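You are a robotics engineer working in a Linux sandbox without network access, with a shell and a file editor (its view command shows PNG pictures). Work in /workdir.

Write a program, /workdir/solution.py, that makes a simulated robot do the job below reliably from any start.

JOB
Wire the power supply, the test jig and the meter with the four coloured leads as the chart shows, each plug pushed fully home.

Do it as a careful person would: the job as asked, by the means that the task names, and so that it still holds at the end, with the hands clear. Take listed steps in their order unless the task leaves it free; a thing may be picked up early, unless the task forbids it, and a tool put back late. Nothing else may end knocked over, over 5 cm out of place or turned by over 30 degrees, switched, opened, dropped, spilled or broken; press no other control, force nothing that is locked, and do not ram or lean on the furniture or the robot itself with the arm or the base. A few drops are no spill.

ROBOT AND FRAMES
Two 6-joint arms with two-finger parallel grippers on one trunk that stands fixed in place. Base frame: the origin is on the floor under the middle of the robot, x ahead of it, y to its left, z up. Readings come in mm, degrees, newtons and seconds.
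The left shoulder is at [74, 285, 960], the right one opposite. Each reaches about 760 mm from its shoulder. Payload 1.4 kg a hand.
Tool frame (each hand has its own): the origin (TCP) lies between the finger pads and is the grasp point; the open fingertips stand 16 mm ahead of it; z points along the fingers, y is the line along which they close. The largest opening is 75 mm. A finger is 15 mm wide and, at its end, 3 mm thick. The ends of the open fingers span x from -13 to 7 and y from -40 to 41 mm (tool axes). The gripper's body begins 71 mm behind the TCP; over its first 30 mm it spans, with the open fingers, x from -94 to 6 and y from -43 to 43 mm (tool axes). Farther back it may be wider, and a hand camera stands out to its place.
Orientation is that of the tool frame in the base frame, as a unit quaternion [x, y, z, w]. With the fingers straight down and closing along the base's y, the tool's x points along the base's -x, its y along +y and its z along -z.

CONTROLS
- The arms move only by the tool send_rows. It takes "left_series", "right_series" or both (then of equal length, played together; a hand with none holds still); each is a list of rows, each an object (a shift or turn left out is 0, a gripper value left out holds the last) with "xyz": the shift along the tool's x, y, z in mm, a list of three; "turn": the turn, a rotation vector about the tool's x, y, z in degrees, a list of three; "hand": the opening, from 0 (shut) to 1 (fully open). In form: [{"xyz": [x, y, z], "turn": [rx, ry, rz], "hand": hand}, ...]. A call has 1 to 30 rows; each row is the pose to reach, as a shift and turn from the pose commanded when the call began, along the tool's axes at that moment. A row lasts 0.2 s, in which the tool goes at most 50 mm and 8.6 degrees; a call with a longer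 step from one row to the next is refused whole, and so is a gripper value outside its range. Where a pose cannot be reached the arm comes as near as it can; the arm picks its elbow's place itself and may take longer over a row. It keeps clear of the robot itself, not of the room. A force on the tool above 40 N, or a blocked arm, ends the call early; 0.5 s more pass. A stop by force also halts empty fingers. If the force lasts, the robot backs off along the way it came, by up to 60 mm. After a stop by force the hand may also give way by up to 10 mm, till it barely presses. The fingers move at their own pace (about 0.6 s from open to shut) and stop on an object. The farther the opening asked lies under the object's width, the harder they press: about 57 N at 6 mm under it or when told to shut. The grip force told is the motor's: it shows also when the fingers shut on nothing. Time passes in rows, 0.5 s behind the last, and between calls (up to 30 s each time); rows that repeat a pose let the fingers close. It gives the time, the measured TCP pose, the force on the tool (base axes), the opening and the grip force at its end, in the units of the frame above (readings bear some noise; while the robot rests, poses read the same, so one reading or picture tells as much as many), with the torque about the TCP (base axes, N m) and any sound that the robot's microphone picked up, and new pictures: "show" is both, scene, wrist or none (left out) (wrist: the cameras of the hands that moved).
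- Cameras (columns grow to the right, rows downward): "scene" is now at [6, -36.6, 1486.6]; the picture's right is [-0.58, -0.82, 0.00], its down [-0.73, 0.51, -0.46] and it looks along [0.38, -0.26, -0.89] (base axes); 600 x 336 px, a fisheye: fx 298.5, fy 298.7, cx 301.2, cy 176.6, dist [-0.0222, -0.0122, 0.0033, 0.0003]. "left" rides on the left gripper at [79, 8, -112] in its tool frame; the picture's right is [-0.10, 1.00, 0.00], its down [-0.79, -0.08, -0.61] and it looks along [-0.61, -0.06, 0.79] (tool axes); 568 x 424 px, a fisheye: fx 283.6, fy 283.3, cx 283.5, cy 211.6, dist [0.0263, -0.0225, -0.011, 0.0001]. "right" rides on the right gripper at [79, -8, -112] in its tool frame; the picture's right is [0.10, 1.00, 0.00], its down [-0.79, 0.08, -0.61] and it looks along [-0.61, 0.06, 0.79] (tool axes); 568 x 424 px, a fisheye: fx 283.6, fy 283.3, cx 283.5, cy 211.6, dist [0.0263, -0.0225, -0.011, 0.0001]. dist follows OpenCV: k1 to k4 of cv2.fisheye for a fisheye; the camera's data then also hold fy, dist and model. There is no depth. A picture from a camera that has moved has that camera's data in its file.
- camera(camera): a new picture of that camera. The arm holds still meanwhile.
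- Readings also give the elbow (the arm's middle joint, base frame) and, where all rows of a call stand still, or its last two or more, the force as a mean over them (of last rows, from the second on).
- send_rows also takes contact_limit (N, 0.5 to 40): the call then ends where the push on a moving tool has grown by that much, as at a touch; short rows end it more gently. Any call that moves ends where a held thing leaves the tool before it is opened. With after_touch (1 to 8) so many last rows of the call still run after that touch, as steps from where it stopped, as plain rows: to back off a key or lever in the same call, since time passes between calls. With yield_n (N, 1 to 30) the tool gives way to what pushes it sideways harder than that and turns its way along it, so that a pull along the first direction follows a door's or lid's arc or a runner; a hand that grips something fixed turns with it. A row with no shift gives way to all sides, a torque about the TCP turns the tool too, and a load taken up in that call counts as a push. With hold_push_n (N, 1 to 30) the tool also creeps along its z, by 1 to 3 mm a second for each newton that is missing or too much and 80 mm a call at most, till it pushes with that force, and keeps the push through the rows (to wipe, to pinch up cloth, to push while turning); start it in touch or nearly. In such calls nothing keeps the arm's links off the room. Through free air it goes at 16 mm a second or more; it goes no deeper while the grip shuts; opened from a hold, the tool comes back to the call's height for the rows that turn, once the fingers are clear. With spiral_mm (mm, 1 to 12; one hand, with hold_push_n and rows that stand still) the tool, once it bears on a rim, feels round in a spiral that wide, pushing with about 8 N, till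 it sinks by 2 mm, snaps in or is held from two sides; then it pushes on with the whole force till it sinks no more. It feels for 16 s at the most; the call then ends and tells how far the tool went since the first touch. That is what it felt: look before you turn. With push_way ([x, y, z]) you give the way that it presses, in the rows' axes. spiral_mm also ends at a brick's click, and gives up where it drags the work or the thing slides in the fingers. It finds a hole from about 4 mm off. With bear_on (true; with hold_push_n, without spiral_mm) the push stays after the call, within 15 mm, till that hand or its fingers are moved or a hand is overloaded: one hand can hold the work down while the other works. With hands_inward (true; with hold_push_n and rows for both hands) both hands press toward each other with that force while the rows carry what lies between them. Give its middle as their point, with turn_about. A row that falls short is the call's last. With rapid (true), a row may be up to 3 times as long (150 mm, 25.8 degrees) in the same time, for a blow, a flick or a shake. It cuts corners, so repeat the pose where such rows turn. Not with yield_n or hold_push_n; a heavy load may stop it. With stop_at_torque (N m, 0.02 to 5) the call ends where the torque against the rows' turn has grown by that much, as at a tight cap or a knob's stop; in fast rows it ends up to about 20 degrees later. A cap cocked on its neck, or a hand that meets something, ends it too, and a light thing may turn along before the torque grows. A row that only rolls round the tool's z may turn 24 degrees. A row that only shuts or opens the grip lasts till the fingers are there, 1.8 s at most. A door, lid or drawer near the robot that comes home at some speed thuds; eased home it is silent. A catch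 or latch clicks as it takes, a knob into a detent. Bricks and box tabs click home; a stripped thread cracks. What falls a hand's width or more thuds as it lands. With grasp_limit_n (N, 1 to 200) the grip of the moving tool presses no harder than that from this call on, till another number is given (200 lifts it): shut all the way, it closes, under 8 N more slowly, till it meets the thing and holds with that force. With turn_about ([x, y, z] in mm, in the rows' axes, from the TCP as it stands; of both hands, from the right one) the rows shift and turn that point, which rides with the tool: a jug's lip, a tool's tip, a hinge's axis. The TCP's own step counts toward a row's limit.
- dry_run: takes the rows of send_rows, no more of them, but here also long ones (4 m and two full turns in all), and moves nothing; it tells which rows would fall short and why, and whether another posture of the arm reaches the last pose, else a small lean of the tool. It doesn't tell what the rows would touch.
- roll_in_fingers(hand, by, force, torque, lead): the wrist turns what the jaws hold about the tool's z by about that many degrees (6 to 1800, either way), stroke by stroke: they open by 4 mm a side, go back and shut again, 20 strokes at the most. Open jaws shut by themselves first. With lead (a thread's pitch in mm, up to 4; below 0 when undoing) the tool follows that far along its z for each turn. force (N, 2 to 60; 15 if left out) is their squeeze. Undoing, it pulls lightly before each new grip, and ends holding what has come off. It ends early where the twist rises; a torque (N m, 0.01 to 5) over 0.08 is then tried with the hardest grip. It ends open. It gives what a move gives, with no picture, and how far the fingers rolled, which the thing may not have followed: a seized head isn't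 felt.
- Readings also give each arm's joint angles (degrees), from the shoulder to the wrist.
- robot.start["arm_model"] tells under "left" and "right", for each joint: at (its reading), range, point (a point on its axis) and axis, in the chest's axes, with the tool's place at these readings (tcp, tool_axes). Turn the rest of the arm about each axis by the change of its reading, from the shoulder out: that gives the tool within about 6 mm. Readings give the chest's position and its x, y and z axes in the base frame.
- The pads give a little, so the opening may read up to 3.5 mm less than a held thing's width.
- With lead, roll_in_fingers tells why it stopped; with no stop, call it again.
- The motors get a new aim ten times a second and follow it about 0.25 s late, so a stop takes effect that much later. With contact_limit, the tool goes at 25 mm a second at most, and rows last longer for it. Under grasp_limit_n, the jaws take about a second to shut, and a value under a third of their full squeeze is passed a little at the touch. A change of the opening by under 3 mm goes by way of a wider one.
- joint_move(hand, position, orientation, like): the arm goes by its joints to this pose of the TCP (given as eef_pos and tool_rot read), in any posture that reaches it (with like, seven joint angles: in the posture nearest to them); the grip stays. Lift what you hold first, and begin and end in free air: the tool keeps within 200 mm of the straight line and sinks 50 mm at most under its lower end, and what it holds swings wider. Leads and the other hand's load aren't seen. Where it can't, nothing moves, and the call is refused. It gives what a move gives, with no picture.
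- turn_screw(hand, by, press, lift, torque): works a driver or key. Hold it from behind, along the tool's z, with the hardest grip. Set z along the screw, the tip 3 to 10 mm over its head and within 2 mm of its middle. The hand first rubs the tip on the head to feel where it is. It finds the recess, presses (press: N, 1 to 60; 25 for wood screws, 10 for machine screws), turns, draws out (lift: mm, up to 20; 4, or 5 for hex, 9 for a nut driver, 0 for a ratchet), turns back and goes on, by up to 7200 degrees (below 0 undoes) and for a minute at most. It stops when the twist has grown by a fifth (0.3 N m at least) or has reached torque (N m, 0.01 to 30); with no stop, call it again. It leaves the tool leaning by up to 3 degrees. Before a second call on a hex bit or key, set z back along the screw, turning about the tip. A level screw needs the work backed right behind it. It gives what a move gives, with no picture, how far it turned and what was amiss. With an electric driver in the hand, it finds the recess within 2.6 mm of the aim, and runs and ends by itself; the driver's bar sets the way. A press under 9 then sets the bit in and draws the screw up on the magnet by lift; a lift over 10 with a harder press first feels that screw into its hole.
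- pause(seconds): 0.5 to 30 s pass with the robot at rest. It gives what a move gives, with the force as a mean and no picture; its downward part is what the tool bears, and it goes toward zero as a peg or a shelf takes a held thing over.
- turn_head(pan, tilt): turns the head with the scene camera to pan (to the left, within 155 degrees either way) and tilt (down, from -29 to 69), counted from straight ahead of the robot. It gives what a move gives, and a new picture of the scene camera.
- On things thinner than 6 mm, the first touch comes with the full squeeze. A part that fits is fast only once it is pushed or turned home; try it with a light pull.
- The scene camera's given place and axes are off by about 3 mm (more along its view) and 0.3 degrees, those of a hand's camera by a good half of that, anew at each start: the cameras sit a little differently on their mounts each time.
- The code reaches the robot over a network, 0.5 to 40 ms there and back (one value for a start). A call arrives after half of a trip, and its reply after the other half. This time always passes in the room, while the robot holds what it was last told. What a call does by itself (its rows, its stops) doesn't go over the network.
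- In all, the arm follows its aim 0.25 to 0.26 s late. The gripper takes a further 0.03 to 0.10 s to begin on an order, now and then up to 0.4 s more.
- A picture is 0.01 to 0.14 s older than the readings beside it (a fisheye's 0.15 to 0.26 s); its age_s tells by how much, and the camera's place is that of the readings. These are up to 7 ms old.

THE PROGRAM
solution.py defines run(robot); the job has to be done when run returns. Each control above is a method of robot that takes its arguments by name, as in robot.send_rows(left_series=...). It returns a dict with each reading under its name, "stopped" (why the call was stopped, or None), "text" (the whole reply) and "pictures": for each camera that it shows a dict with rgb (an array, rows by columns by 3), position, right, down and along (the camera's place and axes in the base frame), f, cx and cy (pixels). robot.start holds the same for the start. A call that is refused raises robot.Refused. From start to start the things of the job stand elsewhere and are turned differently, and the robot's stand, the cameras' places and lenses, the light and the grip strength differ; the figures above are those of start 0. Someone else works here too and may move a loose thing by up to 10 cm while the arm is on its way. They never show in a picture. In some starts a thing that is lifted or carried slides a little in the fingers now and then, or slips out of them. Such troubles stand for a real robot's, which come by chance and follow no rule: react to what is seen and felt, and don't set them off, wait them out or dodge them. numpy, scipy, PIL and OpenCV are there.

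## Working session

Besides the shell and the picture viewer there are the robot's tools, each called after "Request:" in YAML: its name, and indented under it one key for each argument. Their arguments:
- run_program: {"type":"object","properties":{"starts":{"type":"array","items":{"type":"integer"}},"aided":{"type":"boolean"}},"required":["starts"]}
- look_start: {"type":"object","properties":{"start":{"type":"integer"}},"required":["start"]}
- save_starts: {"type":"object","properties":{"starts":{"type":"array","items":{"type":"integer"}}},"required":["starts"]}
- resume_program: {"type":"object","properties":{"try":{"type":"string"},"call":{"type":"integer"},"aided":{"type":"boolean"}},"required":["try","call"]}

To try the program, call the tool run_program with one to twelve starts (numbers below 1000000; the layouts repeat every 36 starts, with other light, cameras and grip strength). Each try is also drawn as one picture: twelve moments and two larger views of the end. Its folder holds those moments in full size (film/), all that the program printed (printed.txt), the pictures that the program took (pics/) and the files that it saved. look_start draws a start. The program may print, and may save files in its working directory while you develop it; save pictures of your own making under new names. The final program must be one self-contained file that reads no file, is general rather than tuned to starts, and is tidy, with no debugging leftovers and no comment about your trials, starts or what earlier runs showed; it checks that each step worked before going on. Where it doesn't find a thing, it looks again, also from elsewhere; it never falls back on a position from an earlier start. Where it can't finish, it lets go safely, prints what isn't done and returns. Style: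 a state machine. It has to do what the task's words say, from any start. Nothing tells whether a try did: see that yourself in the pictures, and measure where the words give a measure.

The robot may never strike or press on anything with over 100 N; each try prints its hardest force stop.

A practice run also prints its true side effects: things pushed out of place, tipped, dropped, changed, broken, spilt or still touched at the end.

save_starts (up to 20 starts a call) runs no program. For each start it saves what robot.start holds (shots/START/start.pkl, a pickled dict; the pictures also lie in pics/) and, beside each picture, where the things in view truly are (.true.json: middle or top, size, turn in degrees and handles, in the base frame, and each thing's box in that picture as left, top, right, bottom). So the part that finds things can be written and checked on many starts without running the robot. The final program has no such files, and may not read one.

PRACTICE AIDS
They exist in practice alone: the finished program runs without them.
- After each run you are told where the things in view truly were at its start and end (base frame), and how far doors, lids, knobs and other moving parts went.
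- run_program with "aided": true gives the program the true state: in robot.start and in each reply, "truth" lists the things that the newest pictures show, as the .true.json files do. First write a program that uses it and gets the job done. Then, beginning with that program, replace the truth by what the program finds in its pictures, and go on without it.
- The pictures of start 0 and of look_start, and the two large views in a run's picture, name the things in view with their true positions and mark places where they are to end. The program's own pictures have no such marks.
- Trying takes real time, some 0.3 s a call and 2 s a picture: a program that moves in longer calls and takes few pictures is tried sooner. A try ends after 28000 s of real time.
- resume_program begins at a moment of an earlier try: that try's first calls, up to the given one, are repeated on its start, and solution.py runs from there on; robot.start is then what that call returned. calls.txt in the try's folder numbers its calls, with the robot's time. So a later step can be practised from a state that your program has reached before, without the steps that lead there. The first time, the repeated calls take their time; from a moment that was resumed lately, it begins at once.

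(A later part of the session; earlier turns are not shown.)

Request:
run_program:
  starts: [54020,54023,54024,54025,54026,54028,54029,54030,54031,54033,54034,54035]
  aided: false

```text
start 54020: the program ran to its end; ended at 683 s after 376 calls; force stops 0; side effects: none; picture: runs/049_start54020/film.png
truly, at the start (base frame, mm): black test lead middle [334.0, 232.0, 744.0]; black plug middle [468.0, 239.0, 746.0], turned -121.0 degrees; black plug middle [391.0, 110.0, 746.0], turned -121.0 degrees; red test lead middle [355.0, 126.0, 743.0]; red plug middle [476.0, 184.0, 746.0], turned -98.0 degrees; red plug middle [455.0, 35.0, 746.0], turned -98.0 degrees; blue test lead middle [300.0, -153.0, 743.0]; blue plug middle [381.0, -46.0, 746.0], turned -71.0 degrees; blue plug middle [429.0, -188.0, 746.0], turned -71.0 degrees; yellow test lead middle [224.0, -130.0, 734.0]; yellow plug middle [353.0, -99.0, 747.0], turned -111.0 degrees; yellow plug middle [300.0, -240.0, 746.0], turned -111.0 degrees
truly, at the end (base frame, mm): black test lead middle [419.0, 181.0, 761.0]; black plug middle [523.0, 275.0, 785.0], turned -90.0 degrees; black plug middle [523.0, 100.0, 785.0], turned -90.0 degrees; red test lead middle [421.0, 153.0, 760.0]; red plug middle [523.0, 220.0, 785.0], turned -90.0 degrees; red plug middle [523.0, 50.0, 785.0], turned -90.0 degrees; blue test lead middle [425.0, -214.0, 758.0]; blue plug middle [523.0, -100.0, 785.0], turned -90.0 degrees; blue plug middle [523.0, -330.0, 785.0], turned -90.0 degrees; yellow test lead middle [422.0, -109.0, 760.0]; yellow plug middle [523.0, 0.0, 785.0], turned -90.0 degrees; yellow plug middle [523.0, -220.0, 785.0], turned -90.0 degrees; spool of grey wire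 middle [545.0, -545.0, 763.0], turned -90.0 degrees; spool of purple wire middle [545.0, -460.0, 763.0], turned -90.0 degrees; carton of cable ties middle [545.0, 545.0, 760.0], turned -93.0 degrees; carton of crimps middle [545.0, 460.0, 760.0], turned -91.0 degrees

start 54023: the program ran to its end; ended at 674 s after 374 calls; force stops 0; side effects: none; picture: runs/049_start54023/film.png
truly, at the start (base frame, mm): black test lead middle [355.0, 308.0, 743.0]; black plug middle [454.0, 399.0, 746.0], turned -81.0 degrees; black plug middle [476.0, 250.0, 746.0], turned -81.0 degrees; red test lead middle [361.0, 8.0, 744.0]; red plug middle [481.0, 66.0, 746.0], turned -98.0 degrees; red plug middle [460.0, -83.0, 746.0], turned -98.0 degrees; blue test lead middle [361.0, -76.0, 743.0]; blue plug middle [483.0, -19.0, 746.0], turned -99.0 degrees; blue plug middle [460.0, -167.0, 746.0], turned -99.0 degrees; yellow test lead middle [307.0, -284.0, 743.0]; yellow plug middle [435.0, -244.0, 746.0], turned -106.0 degrees; yellow plug middle [392.0, -388.0, 746.0], turned -106.0 degrees
truly, at the end (base frame, mm): black test lead middle [417.0, 188.0, 761.0]; black plug middle [523.0, 275.0, 785.0], turned -90.0 degrees; black plug middle [523.0, 100.0, 785.0], turned -90.0 degrees; red test lead middle [416.0, 138.0, 763.0]; red plug middle [523.0, 220.0, 785.0], turned -90.0 degrees; red plug middle [523.0, 50.0, 785.0], turned -90.0 degrees; blue test lead middle [427.0, -201.0, 756.0]; blue plug middle [523.0, -100.0, 785.0], turned -90.0 degrees; blue plug middle [522.0, -330.0, 785.0], turned -91.0 degrees; yellow test lead middle [422.0, -114.0, 760.0]; yellow plug middle [523.0, 0.0, 785.0], turned -90.0 degrees; yellow plug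 middle [523.0, -220.0, 785.0], turned -90.0 degrees; spool of grey wire middle [545.0, -545.0, 763.0], turned -90.0 degrees; spool of purple wire middle [545.0, -460.0, 763.0], turned -90.0 degrees; carton of cable ties middle [545.0, 545.0, 760.0], turned -93.0 degrees; carton of crimps middle [545.0, 460.0, 760.0], turned -91.0 degrees

start 54024: the program ran to its end; ended at 794 s after 593 calls; force stops 0; side effects: none; picture: runs/049_start54024/film.png
truly, at the start (base frame, mm): black test lead middle [237.0, 255.0, 739.0]; black plug middle [333.0, 348.0, 746.0], turned -80.0 degrees; black plug middle [361.0, 201.0, 747.0], turned -80.0 degrees; red test lead middle [359.0, 209.0, 743.0]; red plug middle [485.0, 256.0, 746.0], turned -103.0 degrees; red plug middle [451.0, 110.0, 746.0], turned -103.0 degrees; blue test lead middle [318.0, -34.0, 743.0]; blue plug middle [421.0, 52.0, 746.0], turned -84.0 degrees; blue plug middle [437.0, -97.0, 746.0], turned -84.0 degrees; yellow test lead middle [209.0, -118.0, 728.0]; yellow plug middle [332.0, -71.0, 747.0], turned -104.0 degrees; yellow plug middle [296.0, -217.0, 746.0], turned -103.0 degrees
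truly, at the end (base frame, mm): black test lead middle [417.0, 237.0, 761.0]; black plug middle [523.0, 325.0, 785.0], turned -90.0 degrees; black plug middle [523.0, 150.0, 785.0], turned -90.0 degrees; red test lead middle [425.0, 207.0, 759.0]; red plug middle [523.0, 270.0, 785.0], turned -90.0 degrees; red plug middle [523.0, 100.0, 785.0], turned -90.0 degrees; blue test lead middle [424.0, -164.0, 758.0]; blue plug middle [523.0, -50.0, 785.0], turned -90.0 degrees; blue plug middle [523.0, -280.0, 785.0], turned -90.0 degrees; yellow test lead middle [422.0, -59.0, 760.0]; yellow plug middle [523.0, 50.0, 785.0], turned -90.0 degrees; yellow plug middle [523.0, -170.0, 785.0], turned -90.0 degrees; spool of grey wire middle [545.0, -495.0, 763.0], turned -90.0 degrees; carton of crimps middle [545.0, 510.0, 760.0], turned -91.0 degrees; carton of cable ties middle [545.0, 595.0, 760.0], turned -93.0 degrees; spool of purple wire middle [545.0, -410.0, 763.0], turned -90.0 degrees

start 54025: the program ran to its end; ended at 671 s after 375 calls; force stops 0; side effects: none; picture: runs/049_start54025/film.png
truly, at the start (base frame, mm): black test lead middle [333.0, 116.0, 744.0]; black plug middle [390.0, 239.0, 747.0], turned -57.0 degrees; black plug middle [467.0, 110.0, 746.0], turned -59.0 degrees; red test lead middle [343.0, 134.0, 743.0]; red plug middle [470.0, 178.0, 746.0], turned -103.0 degrees; red plug middle [430.0, 30.0, 747.0], turned -106.0 degrees; blue test lead middle [355.0, -103.0, 743.0]; blue plug middle [469.0, -32.0, 746.0], turned -92.0 degrees; blue plug middle [463.0, -182.0, 746.0], turned -92.0 degrees; yellow test lead middle [361.0, -311.0, 743.0]; yellow plug middle [479.0, -248.0, 746.0], turned -96.0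 degrees; yellow plug middle [464.0, -397.0, 746.0], turned -96.0 degrees
truly, at the end (base frame, mm): black test lead middle [418.0, 183.0, 759.0]; black plug middle [523.0, 275.0, 785.0], turned -90.0 degrees; black plug middle [523.0, 100.0, 785.0], turned -90.0 degrees; red test lead middle [416.0, 138.0, 764.0]; red plug middle [523.0, 220.0, 785.0], turned -90.0 degrees; red plug middle [523.0, 50.0, 785.0], turned -90.0 degrees; blue test lead middle [425.0, -202.0, 759.0]; blue plug middle [523.0, -100.0, 785.0], turned -90.0 degrees; blue plug middle [523.0, -330.0, 785.0], turned -91.0 degrees; yellow test lead middle [422.0, -113.0, 760.0]; yellow plug middle [523.0, 0.0, 785.0], turned -90.0 degrees; yellow plug middle [523.0, -220.0, 785.0], turned -90.0 degrees; carton of cable ties middle [545.0, 545.0, 760.0], turned -93.0 degrees; spool of grey wire middle [545.0, -545.0, 763.0], turned -90.0 degrees; carton of crimps middle [545.0, 460.0, 760.0], turned -91.0 degrees; spool of purple wire middle [545.0, -460.0, 763.0], turned -90.0 degrees

start 54026: the program ran to its end; ended at 720 s after 397 calls; force stops 0; side effects: none; picture: runs/049_start54026/film.png
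truly, at the start (base frame, mm): black test lead middle [224.0, 183.0, 735.0]; black plug middle [307.0, 288.0, 746.0], turned -73.0 degrees; black plug middle [352.0, 144.0, 746.0], turned -73.0 degrees; red test lead middle [354.0, 19.0, 743.0]; red plug middle [484.0, 54.0, 746.0], turned -109.0 degrees; red plug middle [436.0, -88.0, 746.0], turned -109.0 degrees; blue test lead middle [300.0, -88.0, 744.0]; blue plug middle [424.0, -33.0, 746.0], turned -100.0 degrees; blue plug middle [397.0, -181.0, 746.0], turned -100.0 degrees; yellow test lead middle [223.0, -193.0, 739.0]; yellow plug middle [338.0, -121.0, 747.0], turned -90.0 degrees; yellow plug middle [331.0, -270.0, 746.0], turned -93.0 degrees
truly, at the end (base frame, mm): black test lead middle [417.0, 187.0, 761.0]; black plug middle [523.0, 275.0, 785.0], turned -90.0 degrees; black plug middle [523.0, 100.0, 785.0], turned -90.0 degrees; red test lead middle [417.0, 127.0, 761.0]; red plug middle [523.0, 219.0, 785.0], turned -88.0 degrees; red plug middle [523.0, 49.0, 785.0], turned -89.0 degrees; blue test lead middle [424.0, -207.0, 759.0]; blue plug middle [523.0, -100.0, 785.0], turned -90.0 degrees; blue plug middle [523.0, -330.0, 785.0], turned -90.0 degrees; yellow test lead middle [422.0, -109.0, 762.0]; yellow plug middle [523.0, 0.0, 785.0], turned -90.0 degrees; yellow plug middle [523.0, -220.0, 785.0], turned -90.0 degrees; spool of grey wire middle [545.0, -545.0, 763.0], turned -90.0 degrees; carton of cable ties middle [545.0, 545.0, 760.0], turned -93.0 degrees; spool of purple wire middle [545.0, -460.0, 763.0], turned -90.0 degrees; carton of crimps middle [545.0, 460.0, 760.0], turned -91.0 degrees

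start 54028: the program ran to its end; ended at 752 s after 411 calls; force stops 0; side effects: none; picture: runs/049_start54028/film.png
truly, at the start (base frame, mm): black test lead middle [271.0, 415.0, 743.0]; black plug middle [360.0, 515.0, 746.0], turned -76.0 degrees; black plug middle [397.0, 370.0, 746.0], turned -76.0 degrees; red test lead middle [278.0, 242.0, 743.0]; red plug middle [411.0, 260.0, 746.0], turned -116.0 degrees; red plug middle [345.0, 125.0, 746.0], turned -116.0 degrees; blue test lead middle [290.0, 41.0, 743.0]; blue plug middle [421.0, 70.0, 746.0], turned -111.0 degrees; blue plug middle [367.0, -69.0, 746.0], turned -111.0 degrees; yellow test lead middle [269.0, -130.0, 743.0]; yellow plug middle [343.0, -18.0, 747.0], turned -68.0 degrees; yellow plug middle [401.0, -156.0, 746.0], turned -67.0 degrees; carton of crimps middle [495.0, 560.0, 760.0], turned -91.0 degrees
truly, at the end (base frame, mm): black test lead middle [367.0, 286.0, 760.0]; black plug middle [473.0, 375.0, 785.0], turned -90.0 degrees; black plug middle [473.0, 200.0, 785.0], turned -90.0 degrees; red test lead middle [374.0, 256.0, 759.0]; red plug middle [473.0, 320.0, 785.0], turned -90.0 degrees; red plug middle [473.0, 150.0, 785.0], turned -90.0 degrees; blue test lead middle [374.0, -114.0, 759.0]; blue plug middle [473.0, 0.0, 785.0], turned -90.0 degrees; blue plug middle [473.0, -230.0, 785.0], turned -90.0 degrees; yellow test lead middle [375.0, -6.0, 758.0]; yellow plug middle [473.0, 100.0, 785.0], turned -90.0 degrees; yellow plug middle [473.0, -120.0, 785.0], turned -90.0 degrees; spool of grey wire middle [495.0, -445.0, 763.0], turned -90.0 degrees; carton of crimps middle [495.0, 560.0, 760.0], turned -91.0 degrees; carton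 of cable ties middle [495.0, 645.0, 760.0], turned -93.0 degrees; spool of purple wire middle [495.0, -360.0, 763.0], turned -90.0 degrees

start 54029: the program ran to its end; ended at 657 s after 360 calls; force stops 0; side effects: none; picture: runs/049_start54029/film.png
truly, at the start (base frame, mm): black test lead middle [313.0, 250.0, 743.0]; black plug middle [434.0, 309.0, 746.0], turned -98.0 degrees; black plug middle [414.0, 161.0, 746.0], turned -98.0 degrees; red test lead middle [267.0, 181.0, 744.0]; red plug middle [379.0, 256.0, 746.0], turned -90.0 degrees; red plug middle [378.0, 106.0, 746.0], turned -90.0 degrees; blue test lead middle [299.0, -20.0, 743.0]; blue plug middle [427.0, 23.0, 746.0], turned -106.0 degrees; blue plug middle [386.0, -122.0, 746.0], turned -106.0 degrees; yellow test lead middle [308.0, -312.0, 743.0]; yellow plug middle [374.0, -195.0, 746.0], turned -63.0 degrees; yellow plug middle [441.0, -329.0, 746.0], turned -63.0 degrees; carton of crimps middle [495.0, 510.0, 760.0], turned -91.0 degrees; carton of ferrules middle [580.0, 510.0, 770.0], turned -87.0 degrees
truly, at the end (base frame, mm): black test lead middle [367.0, 242.0, 760.0]; black plug middle [473.0, 325.0, 785.0], turned -90.0 degrees; black plug middle [473.0, 150.0, 785.0], turned -90.0 degrees; red test lead middle [366.0, 188.0, 763.0]; red plug middle [473.0, 270.0, 785.0], turned -90.0 degrees; red plug middle [473.0, 100.0, 785.0], turned -90.0 degrees; blue test lead middle [374.0, -163.0, 759.0]; blue plug middle [473.0, -50.0, 785.0], turned -90.0 degrees; blue plug middle [473.0, -280.0, 785.0], turned -90.0 degrees; yellow test lead middle [372.0, -60.0, 760.0]; yellow plug middle [473.0, 50.0, 785.0], turned -90.0 degrees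; yellow plug middle [473.0, -170.0, 785.0], turned -90.0 degrees; spool of grey wire middle [495.0, -495.0, 763.0], turned -90.0 degrees; carton of crimps middle [495.0, 510.0, 760.0], turned -91.0 degrees; carton of cable ties middle [495.0, 595.0, 760.0], turned -93.0 degrees; spool of purple wire middle [495.0, -410.0, 763.0], turned -90.0 degrees

start 54030: the program ran to its end; ended at 730 s after 405 calls; force stops 0; side effects: none; picture: runs/049_start54030/film.png
truly, at the start (base frame, mm): black test lead middle [246.0, 134.0, 740.0]; black plug middle [321.0, 246.0, 746.0], turned -69.0 degrees; black plug middle [377.0, 106.0, 747.0], turned -68.0 degrees; red test lead middle [319.0, 160.0, 743.0]; red plug middle [451.0, 183.0, 746.0], turned -114.0 degrees; red plug middle [390.0, 46.0, 746.0], turned -114.0 degrees; blue test lead middle [359.0, -121.0, 743.0]; blue plug middle [467.0, -40.0, 746.0], turned -87.0 degrees; blue plug middle [475.0, -190.0, 746.0], turned -87.0 degrees; yellow test lead middle [306.0, -329.0, 743.0]; yellow plug middle [416.0, -251.0, 746.0], turned -89.0 degrees; yellow plug middle [419.0, -401.0, 746.0], turned -89.0 degrees
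truly, at the end (base frame, mm): black test lead middle [419.0, 181.0, 761.0]; black plug middle [523.0, 275.0, 785.0], turned -90.0 degrees; black plug middle [523.0, 100.0, 785.0], turned -90.0 degrees; red test lead middle [422.0, 156.0, 760.0]; red plug middle [523.0, 220.0, 785.0], turned -90.0 degrees; red plug middle [523.0, 50.0, 785.0], turned -90.0 degrees; blue test lead middle [424.0, -213.0, 759.0]; blue plug middle [523.0, -100.0, 785.0], turned -90.0 degrees; blue plug middle [523.0, -330.0, 785.0], turned -90.0 degrees; yellow test lead middle [422.0, -113.0, 760.0]; yellow plug middle [523.0, 0.0, 785.0], turned -90.0 degrees; yellow plug middle [523.0, -220.0, 785.0], turned -90.0 degrees; spool of grey wire middle [545.0, -545.0, 763.0], turned -90.0 degrees; spool of purple wire middle [545.0, -460.0, 763.0], turned -90.0 degrees; carton of cable ties middle [545.0, 545.0, 760.0], turned -93.0 degrees; carton of crimps middle [545.0, 460.0, 760.0], turned -91.0 degrees

start 54031: the program ran to its end; ended at 676 s after 379 calls; force stops 0; side effects: none; picture: runs/049_start54031/film.png
truly, at the start (base frame, mm): black test lead middle [343.0, 209.0, 743.0]; black plug middle [441.0, 302.0, 746.0], turned -81.0 degrees; black plug middle [466.0, 154.0, 746.0], turned -80.0 degrees; red test lead middle [324.0, 149.0, 744.0]; red plug middle [425.0, 238.0, 746.0], turned -81.0 degrees; red plug middle [445.0, 90.0, 746.0], turned -82.0 degrees; blue test lead middle [290.0, -31.0, 743.0]; blue plug middle [408.0, 35.0, 746.0], turned -95.0 degrees; blue plug middle [395.0, -114.0, 746.0], turned -95.0 degrees; yellow test lead middle [313.0, -314.0, 743.0]; yellow plug middle [396.0, -209.0, 746.0], turned -72.0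 degrees; yellow plug middle [442.0, -352.0, 746.0], turned -72.0 degrees
truly, at the end (base frame, mm): black test lead middle [417.0, 239.0, 760.0]; black plug middle [523.0, 325.0, 785.0], turned -90.0 degrees; black plug middle [523.0, 150.0, 785.0], turned -90.0 degrees; red test lead middle [416.0, 188.0, 763.0]; red plug middle [523.0, 270.0, 785.0], turned -90.0 degrees; red plug middle [523.0, 100.0, 785.0], turned -90.0 degrees; blue test lead middle [424.0, -163.0, 759.0]; blue plug middle [523.0, -50.0, 785.0], turned -90.0 degrees; blue plug middle [523.0, -280.0, 785.0], turned -90.0 degrees; yellow test lead middle [422.0, -61.0, 760.0]; yellow plug middle [523.0, 50.0, 785.0], turned -90.0 degrees; yellow plug middle [523.0, -170.0, 785.0], turned -90.0 degrees; spool of grey wire middle [545.0, -495.0, 763.0], turned -90.0 degrees; carton of crimps middle [545.0, 510.0, 760.0], turned -91.0 degrees; carton of cable ties middle [545.0, 595.0, 760.0], turned -93.0 degrees; spool of purple wire middle [545.0, -410.0, 763.0], turned -90.0 degrees

start 54033: the program ran to its end; ended at 669 s after 365 calls; force stops 0; side effects: none; picture: runs/049_start54033/film.png
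truly, at the start (base frame, mm): black test lead middle [349.0, 400.0, 743.0]; black plug middle [470.0, 457.0, 746.0], turned -99.0 degrees; black plug middle [448.0, 309.0, 746.0], turned -99.0 degrees; red test lead middle [357.0, 187.0, 743.0]; red plug middle [479.0, 244.0, 746.0], turned -99.0 degrees; red plug middle [456.0, 96.0, 746.0], turned -99.0 degrees; blue test lead middle [297.0, -19.0, 743.0]; blue plug middle [420.0, 36.0, 746.0], turned -100.0 degrees; blue plug middle [393.0, -112.0, 746.0], turned -100.0 degrees; yellow test lead middle [317.0, -267.0, 743.0]; yellow plug middle [421.0, -182.0, 746.0], turned -85.0 degrees; yellow plug middle [434.0, -332.0, 746.0], turned -85.0 degrees
truly, at the end (base frame, mm): black test lead middle [419.0, 230.0, 761.0]; black plug middle [523.0, 325.0, 785.0], turned -90.0 degrees; black plug middle [523.0, 150.0, 785.0], turned -90.0 degrees; red test lead middle [422.0, 207.0, 761.0]; red plug middle [523.0, 270.0, 785.0], turned -90.0 degrees; red plug middle [523.0, 100.0, 785.0], turned -91.0 degrees; blue test lead middle [424.0, -163.0, 759.0]; blue plug middle [523.0, -50.0, 785.0], turned -90.0 degrees; blue plug middle [523.0, -280.0, 785.0], turned -90.0 degrees; yellow test lead middle [422.0, -62.0, 760.0]; yellow plug middle [523.0, 50.0, 785.0], turned -90.0 degrees; yellow plug middle [523.0, -170.0, 785.0], turned -90.0 degrees; spool of grey wire middle [545.0, -495.0, 763.0], turned -90.0 degrees; carton of crimps middle [545.0, 510.0, 760.0], turned -91.0 degrees; carton of cable ties middle [545.0, 595.0, 760.0], turned -93.0 degrees; spool of purple wire middle [545.0, -410.0, 763.0], turned -90.0 degrees

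start 54034: the program ran to its end; ended at 711 s after 399 calls; force stops 0; side effects: none; picture: runs/049_start54034/film.png
truly, at the start (base frame, mm): black test lead middle [247.0, 189.0, 742.0]; black plug middle [367.0, 253.0, 746.0], turned -95.0 degrees; black plug middle [350.0, 104.0, 746.0], turned -97.0 degrees; red test lead middle [274.0, 114.0, 743.0]; red plug middle [407.0, 157.0, 746.0], turned -105.0 degrees; red plug middle [355.0, 17.0, 746.0], turned -101.0 degrees; blue test lead middle [286.0, 7.0, 743.0]; blue plug middle [407.0, 67.0, 746.0], turned -98.0 degrees; blue plug middle [387.0, -82.0, 746.0], turned -97.0 degrees; yellow test lead middle [332.0, -153.0, 743.0]; yellow plug middle [467.0, -125.0, 746.0], turned -114.0 degrees; yellow plug middle [405.0, -261.0, 746.0], turned -114.0 degrees
truly, at the end (base frame, mm): black test lead middle [418.0, 182.0, 761.0]; black plug middle [523.0, 275.0, 785.0], turned -90.0 degrees; black plug middle [523.0, 100.0, 785.0], turned -90.0 degrees; red test lead middle [421.0, 154.0, 759.0]; red plug middle [523.0, 220.0, 785.0], turned -90.0 degrees; red plug middle [523.0, 50.0, 785.0], turned -90.0 degrees; blue test lead middle [428.0, -199.0, 760.0]; blue plug middle [523.0, -100.0, 785.0], turned -90.0 degrees; blue plug middle [523.0, -330.0, 785.0], turned -90.0 degrees; yellow test lead middle [430.0, -135.0, 761.0]; yellow plug middle [523.0, 0.0, 785.0], turned -90.0 degrees; yellow plug middle [523.0, -220.0, 785.0], turned -90.0 degrees; carton of cable ties middle [545.0, 545.0, 760.0], turned -93.0 degrees; spool of grey wire middle [545.0, -545.0, 763.0], turned -90.0 degrees; carton of crimps middle [545.0, 460.0, 760.0], turned -91.0 degrees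; spool of purple wire middle [545.0, -460.0, 763.0], turned -90.0 degrees

start 54035: the program ran to its end; ended at 651 s after 364 calls; force stops 0; side effects: none; picture: runs/049_start54035/film.png
truly, at the start (base frame, mm): black test lead middle [328.0, 224.0, 744.0]; black plug middle [464.0, 234.0, 746.0], turned -121.0 degrees; black plug middle [387.0, 104.0, 746.0], turned -119.0 degrees; red test lead middle [343.0, 121.0, 743.0]; red plug middle [459.0, 189.0, 746.0], turned -94.0 degrees; red plug middle [450.0, 39.0, 746.0], turned -93.0 degrees; blue test lead middle [317.0, -41.0, 744.0]; blue plug middle [451.0, -50.0, 746.0], turned -128.0 degrees; blue plug middle [358.0, -170.0, 746.0], turned -129.0 degrees; yellow test lead middle [308.0, -188.0, 743.0]; yellow plug middle [417.0, -108.0, 746.0], turned -88.0 degrees; yellow plug middle [421.0, -258.0, 746.0], turned -88.0 degrees
truly, at the end (base frame, mm): black test lead middle [418.0, 183.0, 761.0]; black plug middle [523.0, 275.0, 785.0], turned -90.0 degrees; black plug middle [523.0, 100.0, 785.0], turned -90.0 degrees; red test lead middle [420.0, 151.0, 759.0]; red plug middle [523.0, 220.0, 785.0], turned -90.0 degrees; red plug middle [523.0, 50.0, 785.0], turned -90.0 degrees; blue test lead middle [424.0, -214.0, 759.0]; blue plug middle [523.0, -100.0, 785.0], turned -90.0 degrees; blue plug middle [523.0, -330.0, 785.0], turned -90.0 degrees; yellow test lead middle [424.0, -108.0, 760.0]; yellow plug middle [523.0, 0.0, 785.0], turned -90.0 degrees; yellow plug middle [523.0, -220.0, 785.0], turned -90.0 degrees; spool of grey wire middle [545.0, -545.0, 763.0], turned -90.0 degrees; spool of purple wire middle [545.0, -460.0, 763.0], turned -90.0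 degrees; carton of cable ties middle [545.0, 545.0, 760.0], turned -93.0 degrees; carton of crimps middle [545.0, 460.0, 760.0], turned -91.0 degrees
```

```bash
cd /workdir && python3 - <<'EOF'
import cv2,glob,numpy as np
rows=[]
for d in sorted(glob.glob('runs/04[89]_start*')):
    a=cv2.imread(sorted(glob.glob(d+'/film/*.png'))[-1]); h,w=a.shape[:2]
    a=a[int(h*.08):int(h*.76),int(w*.19):int(w*.81)]; a=cv2.resize(a,(450,int(450*a.shape[0]/a.shape[1])),interpolation=cv2.INTER_CUBIC)
    cv2.putText(a,d[-5:],(5,18),0,0.6,(0,255,255),2); rows.append(a)
cv2.imwrite('v/b.png',np.vstack([np.hstack(rows[k:k+4]) for k in range(0,24,4)]))
EOF
md5sum solution.py runs/04[789]_start*/solution.py | cut -d' ' -f1 | sort | uniq -c
grep -n -i "truth\|pickle\|imwrite\|debug\|trial run\|earlier\|TODO\| open(" solution.py; echo "--- prints"; grep -n "print(" solution.py; echo "--- printed"; cat runs/04[789]_start*/printed.txt
```

```text
     37 b324ffab2e5025b1e1f7f882cec7790a
916:    def open(self, opening):
--- prints
1044:                print(f"{state.name} failed: {error}")
1058:        print(f"{self.colour} plug for {self.socket}: {why}")
1225:        print("The instruments were not found.")
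1240:                print(f"The {arm.side} hand's camera does not find the instruments.")
1545:                    print(f"Not done: the {colour} lead is not home in {socket}.")
--- printed
blue plug for C: the way down is blocked
blue plug for C: the way down is blocked
red plug for 24 V: not pinched
red plug for 24 V: not pinched
blue plug for COM: not pinched
yellow plug for VOLT: not pinched
```

View /workdir/v/b.png

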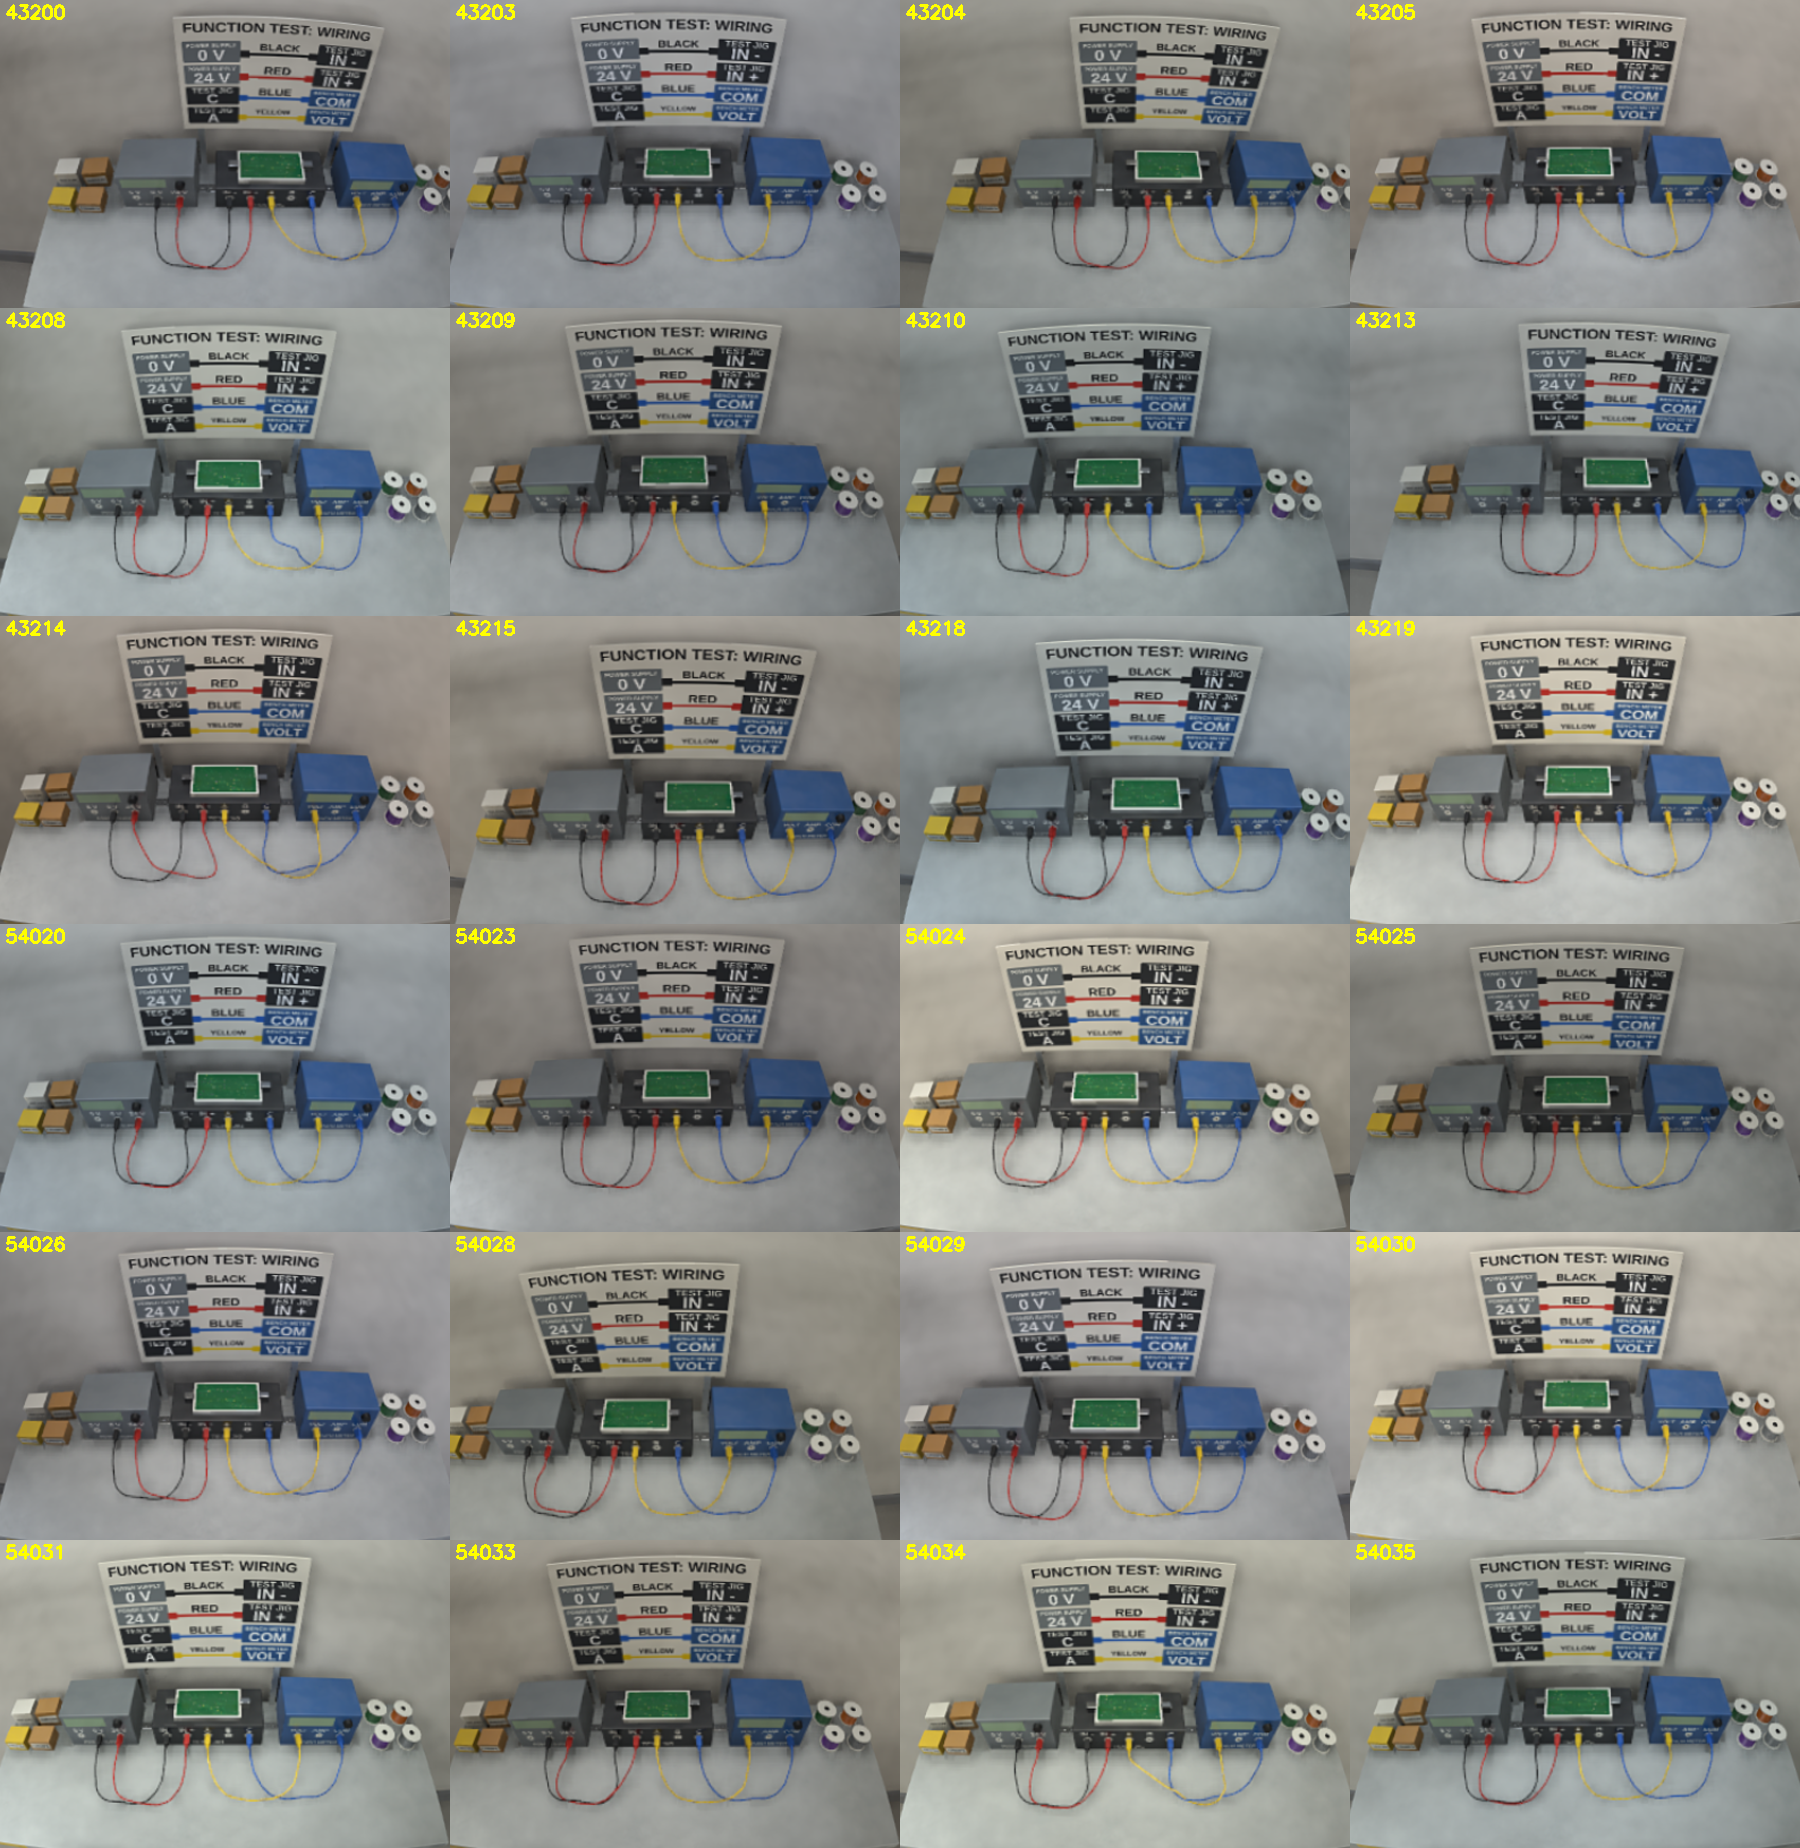

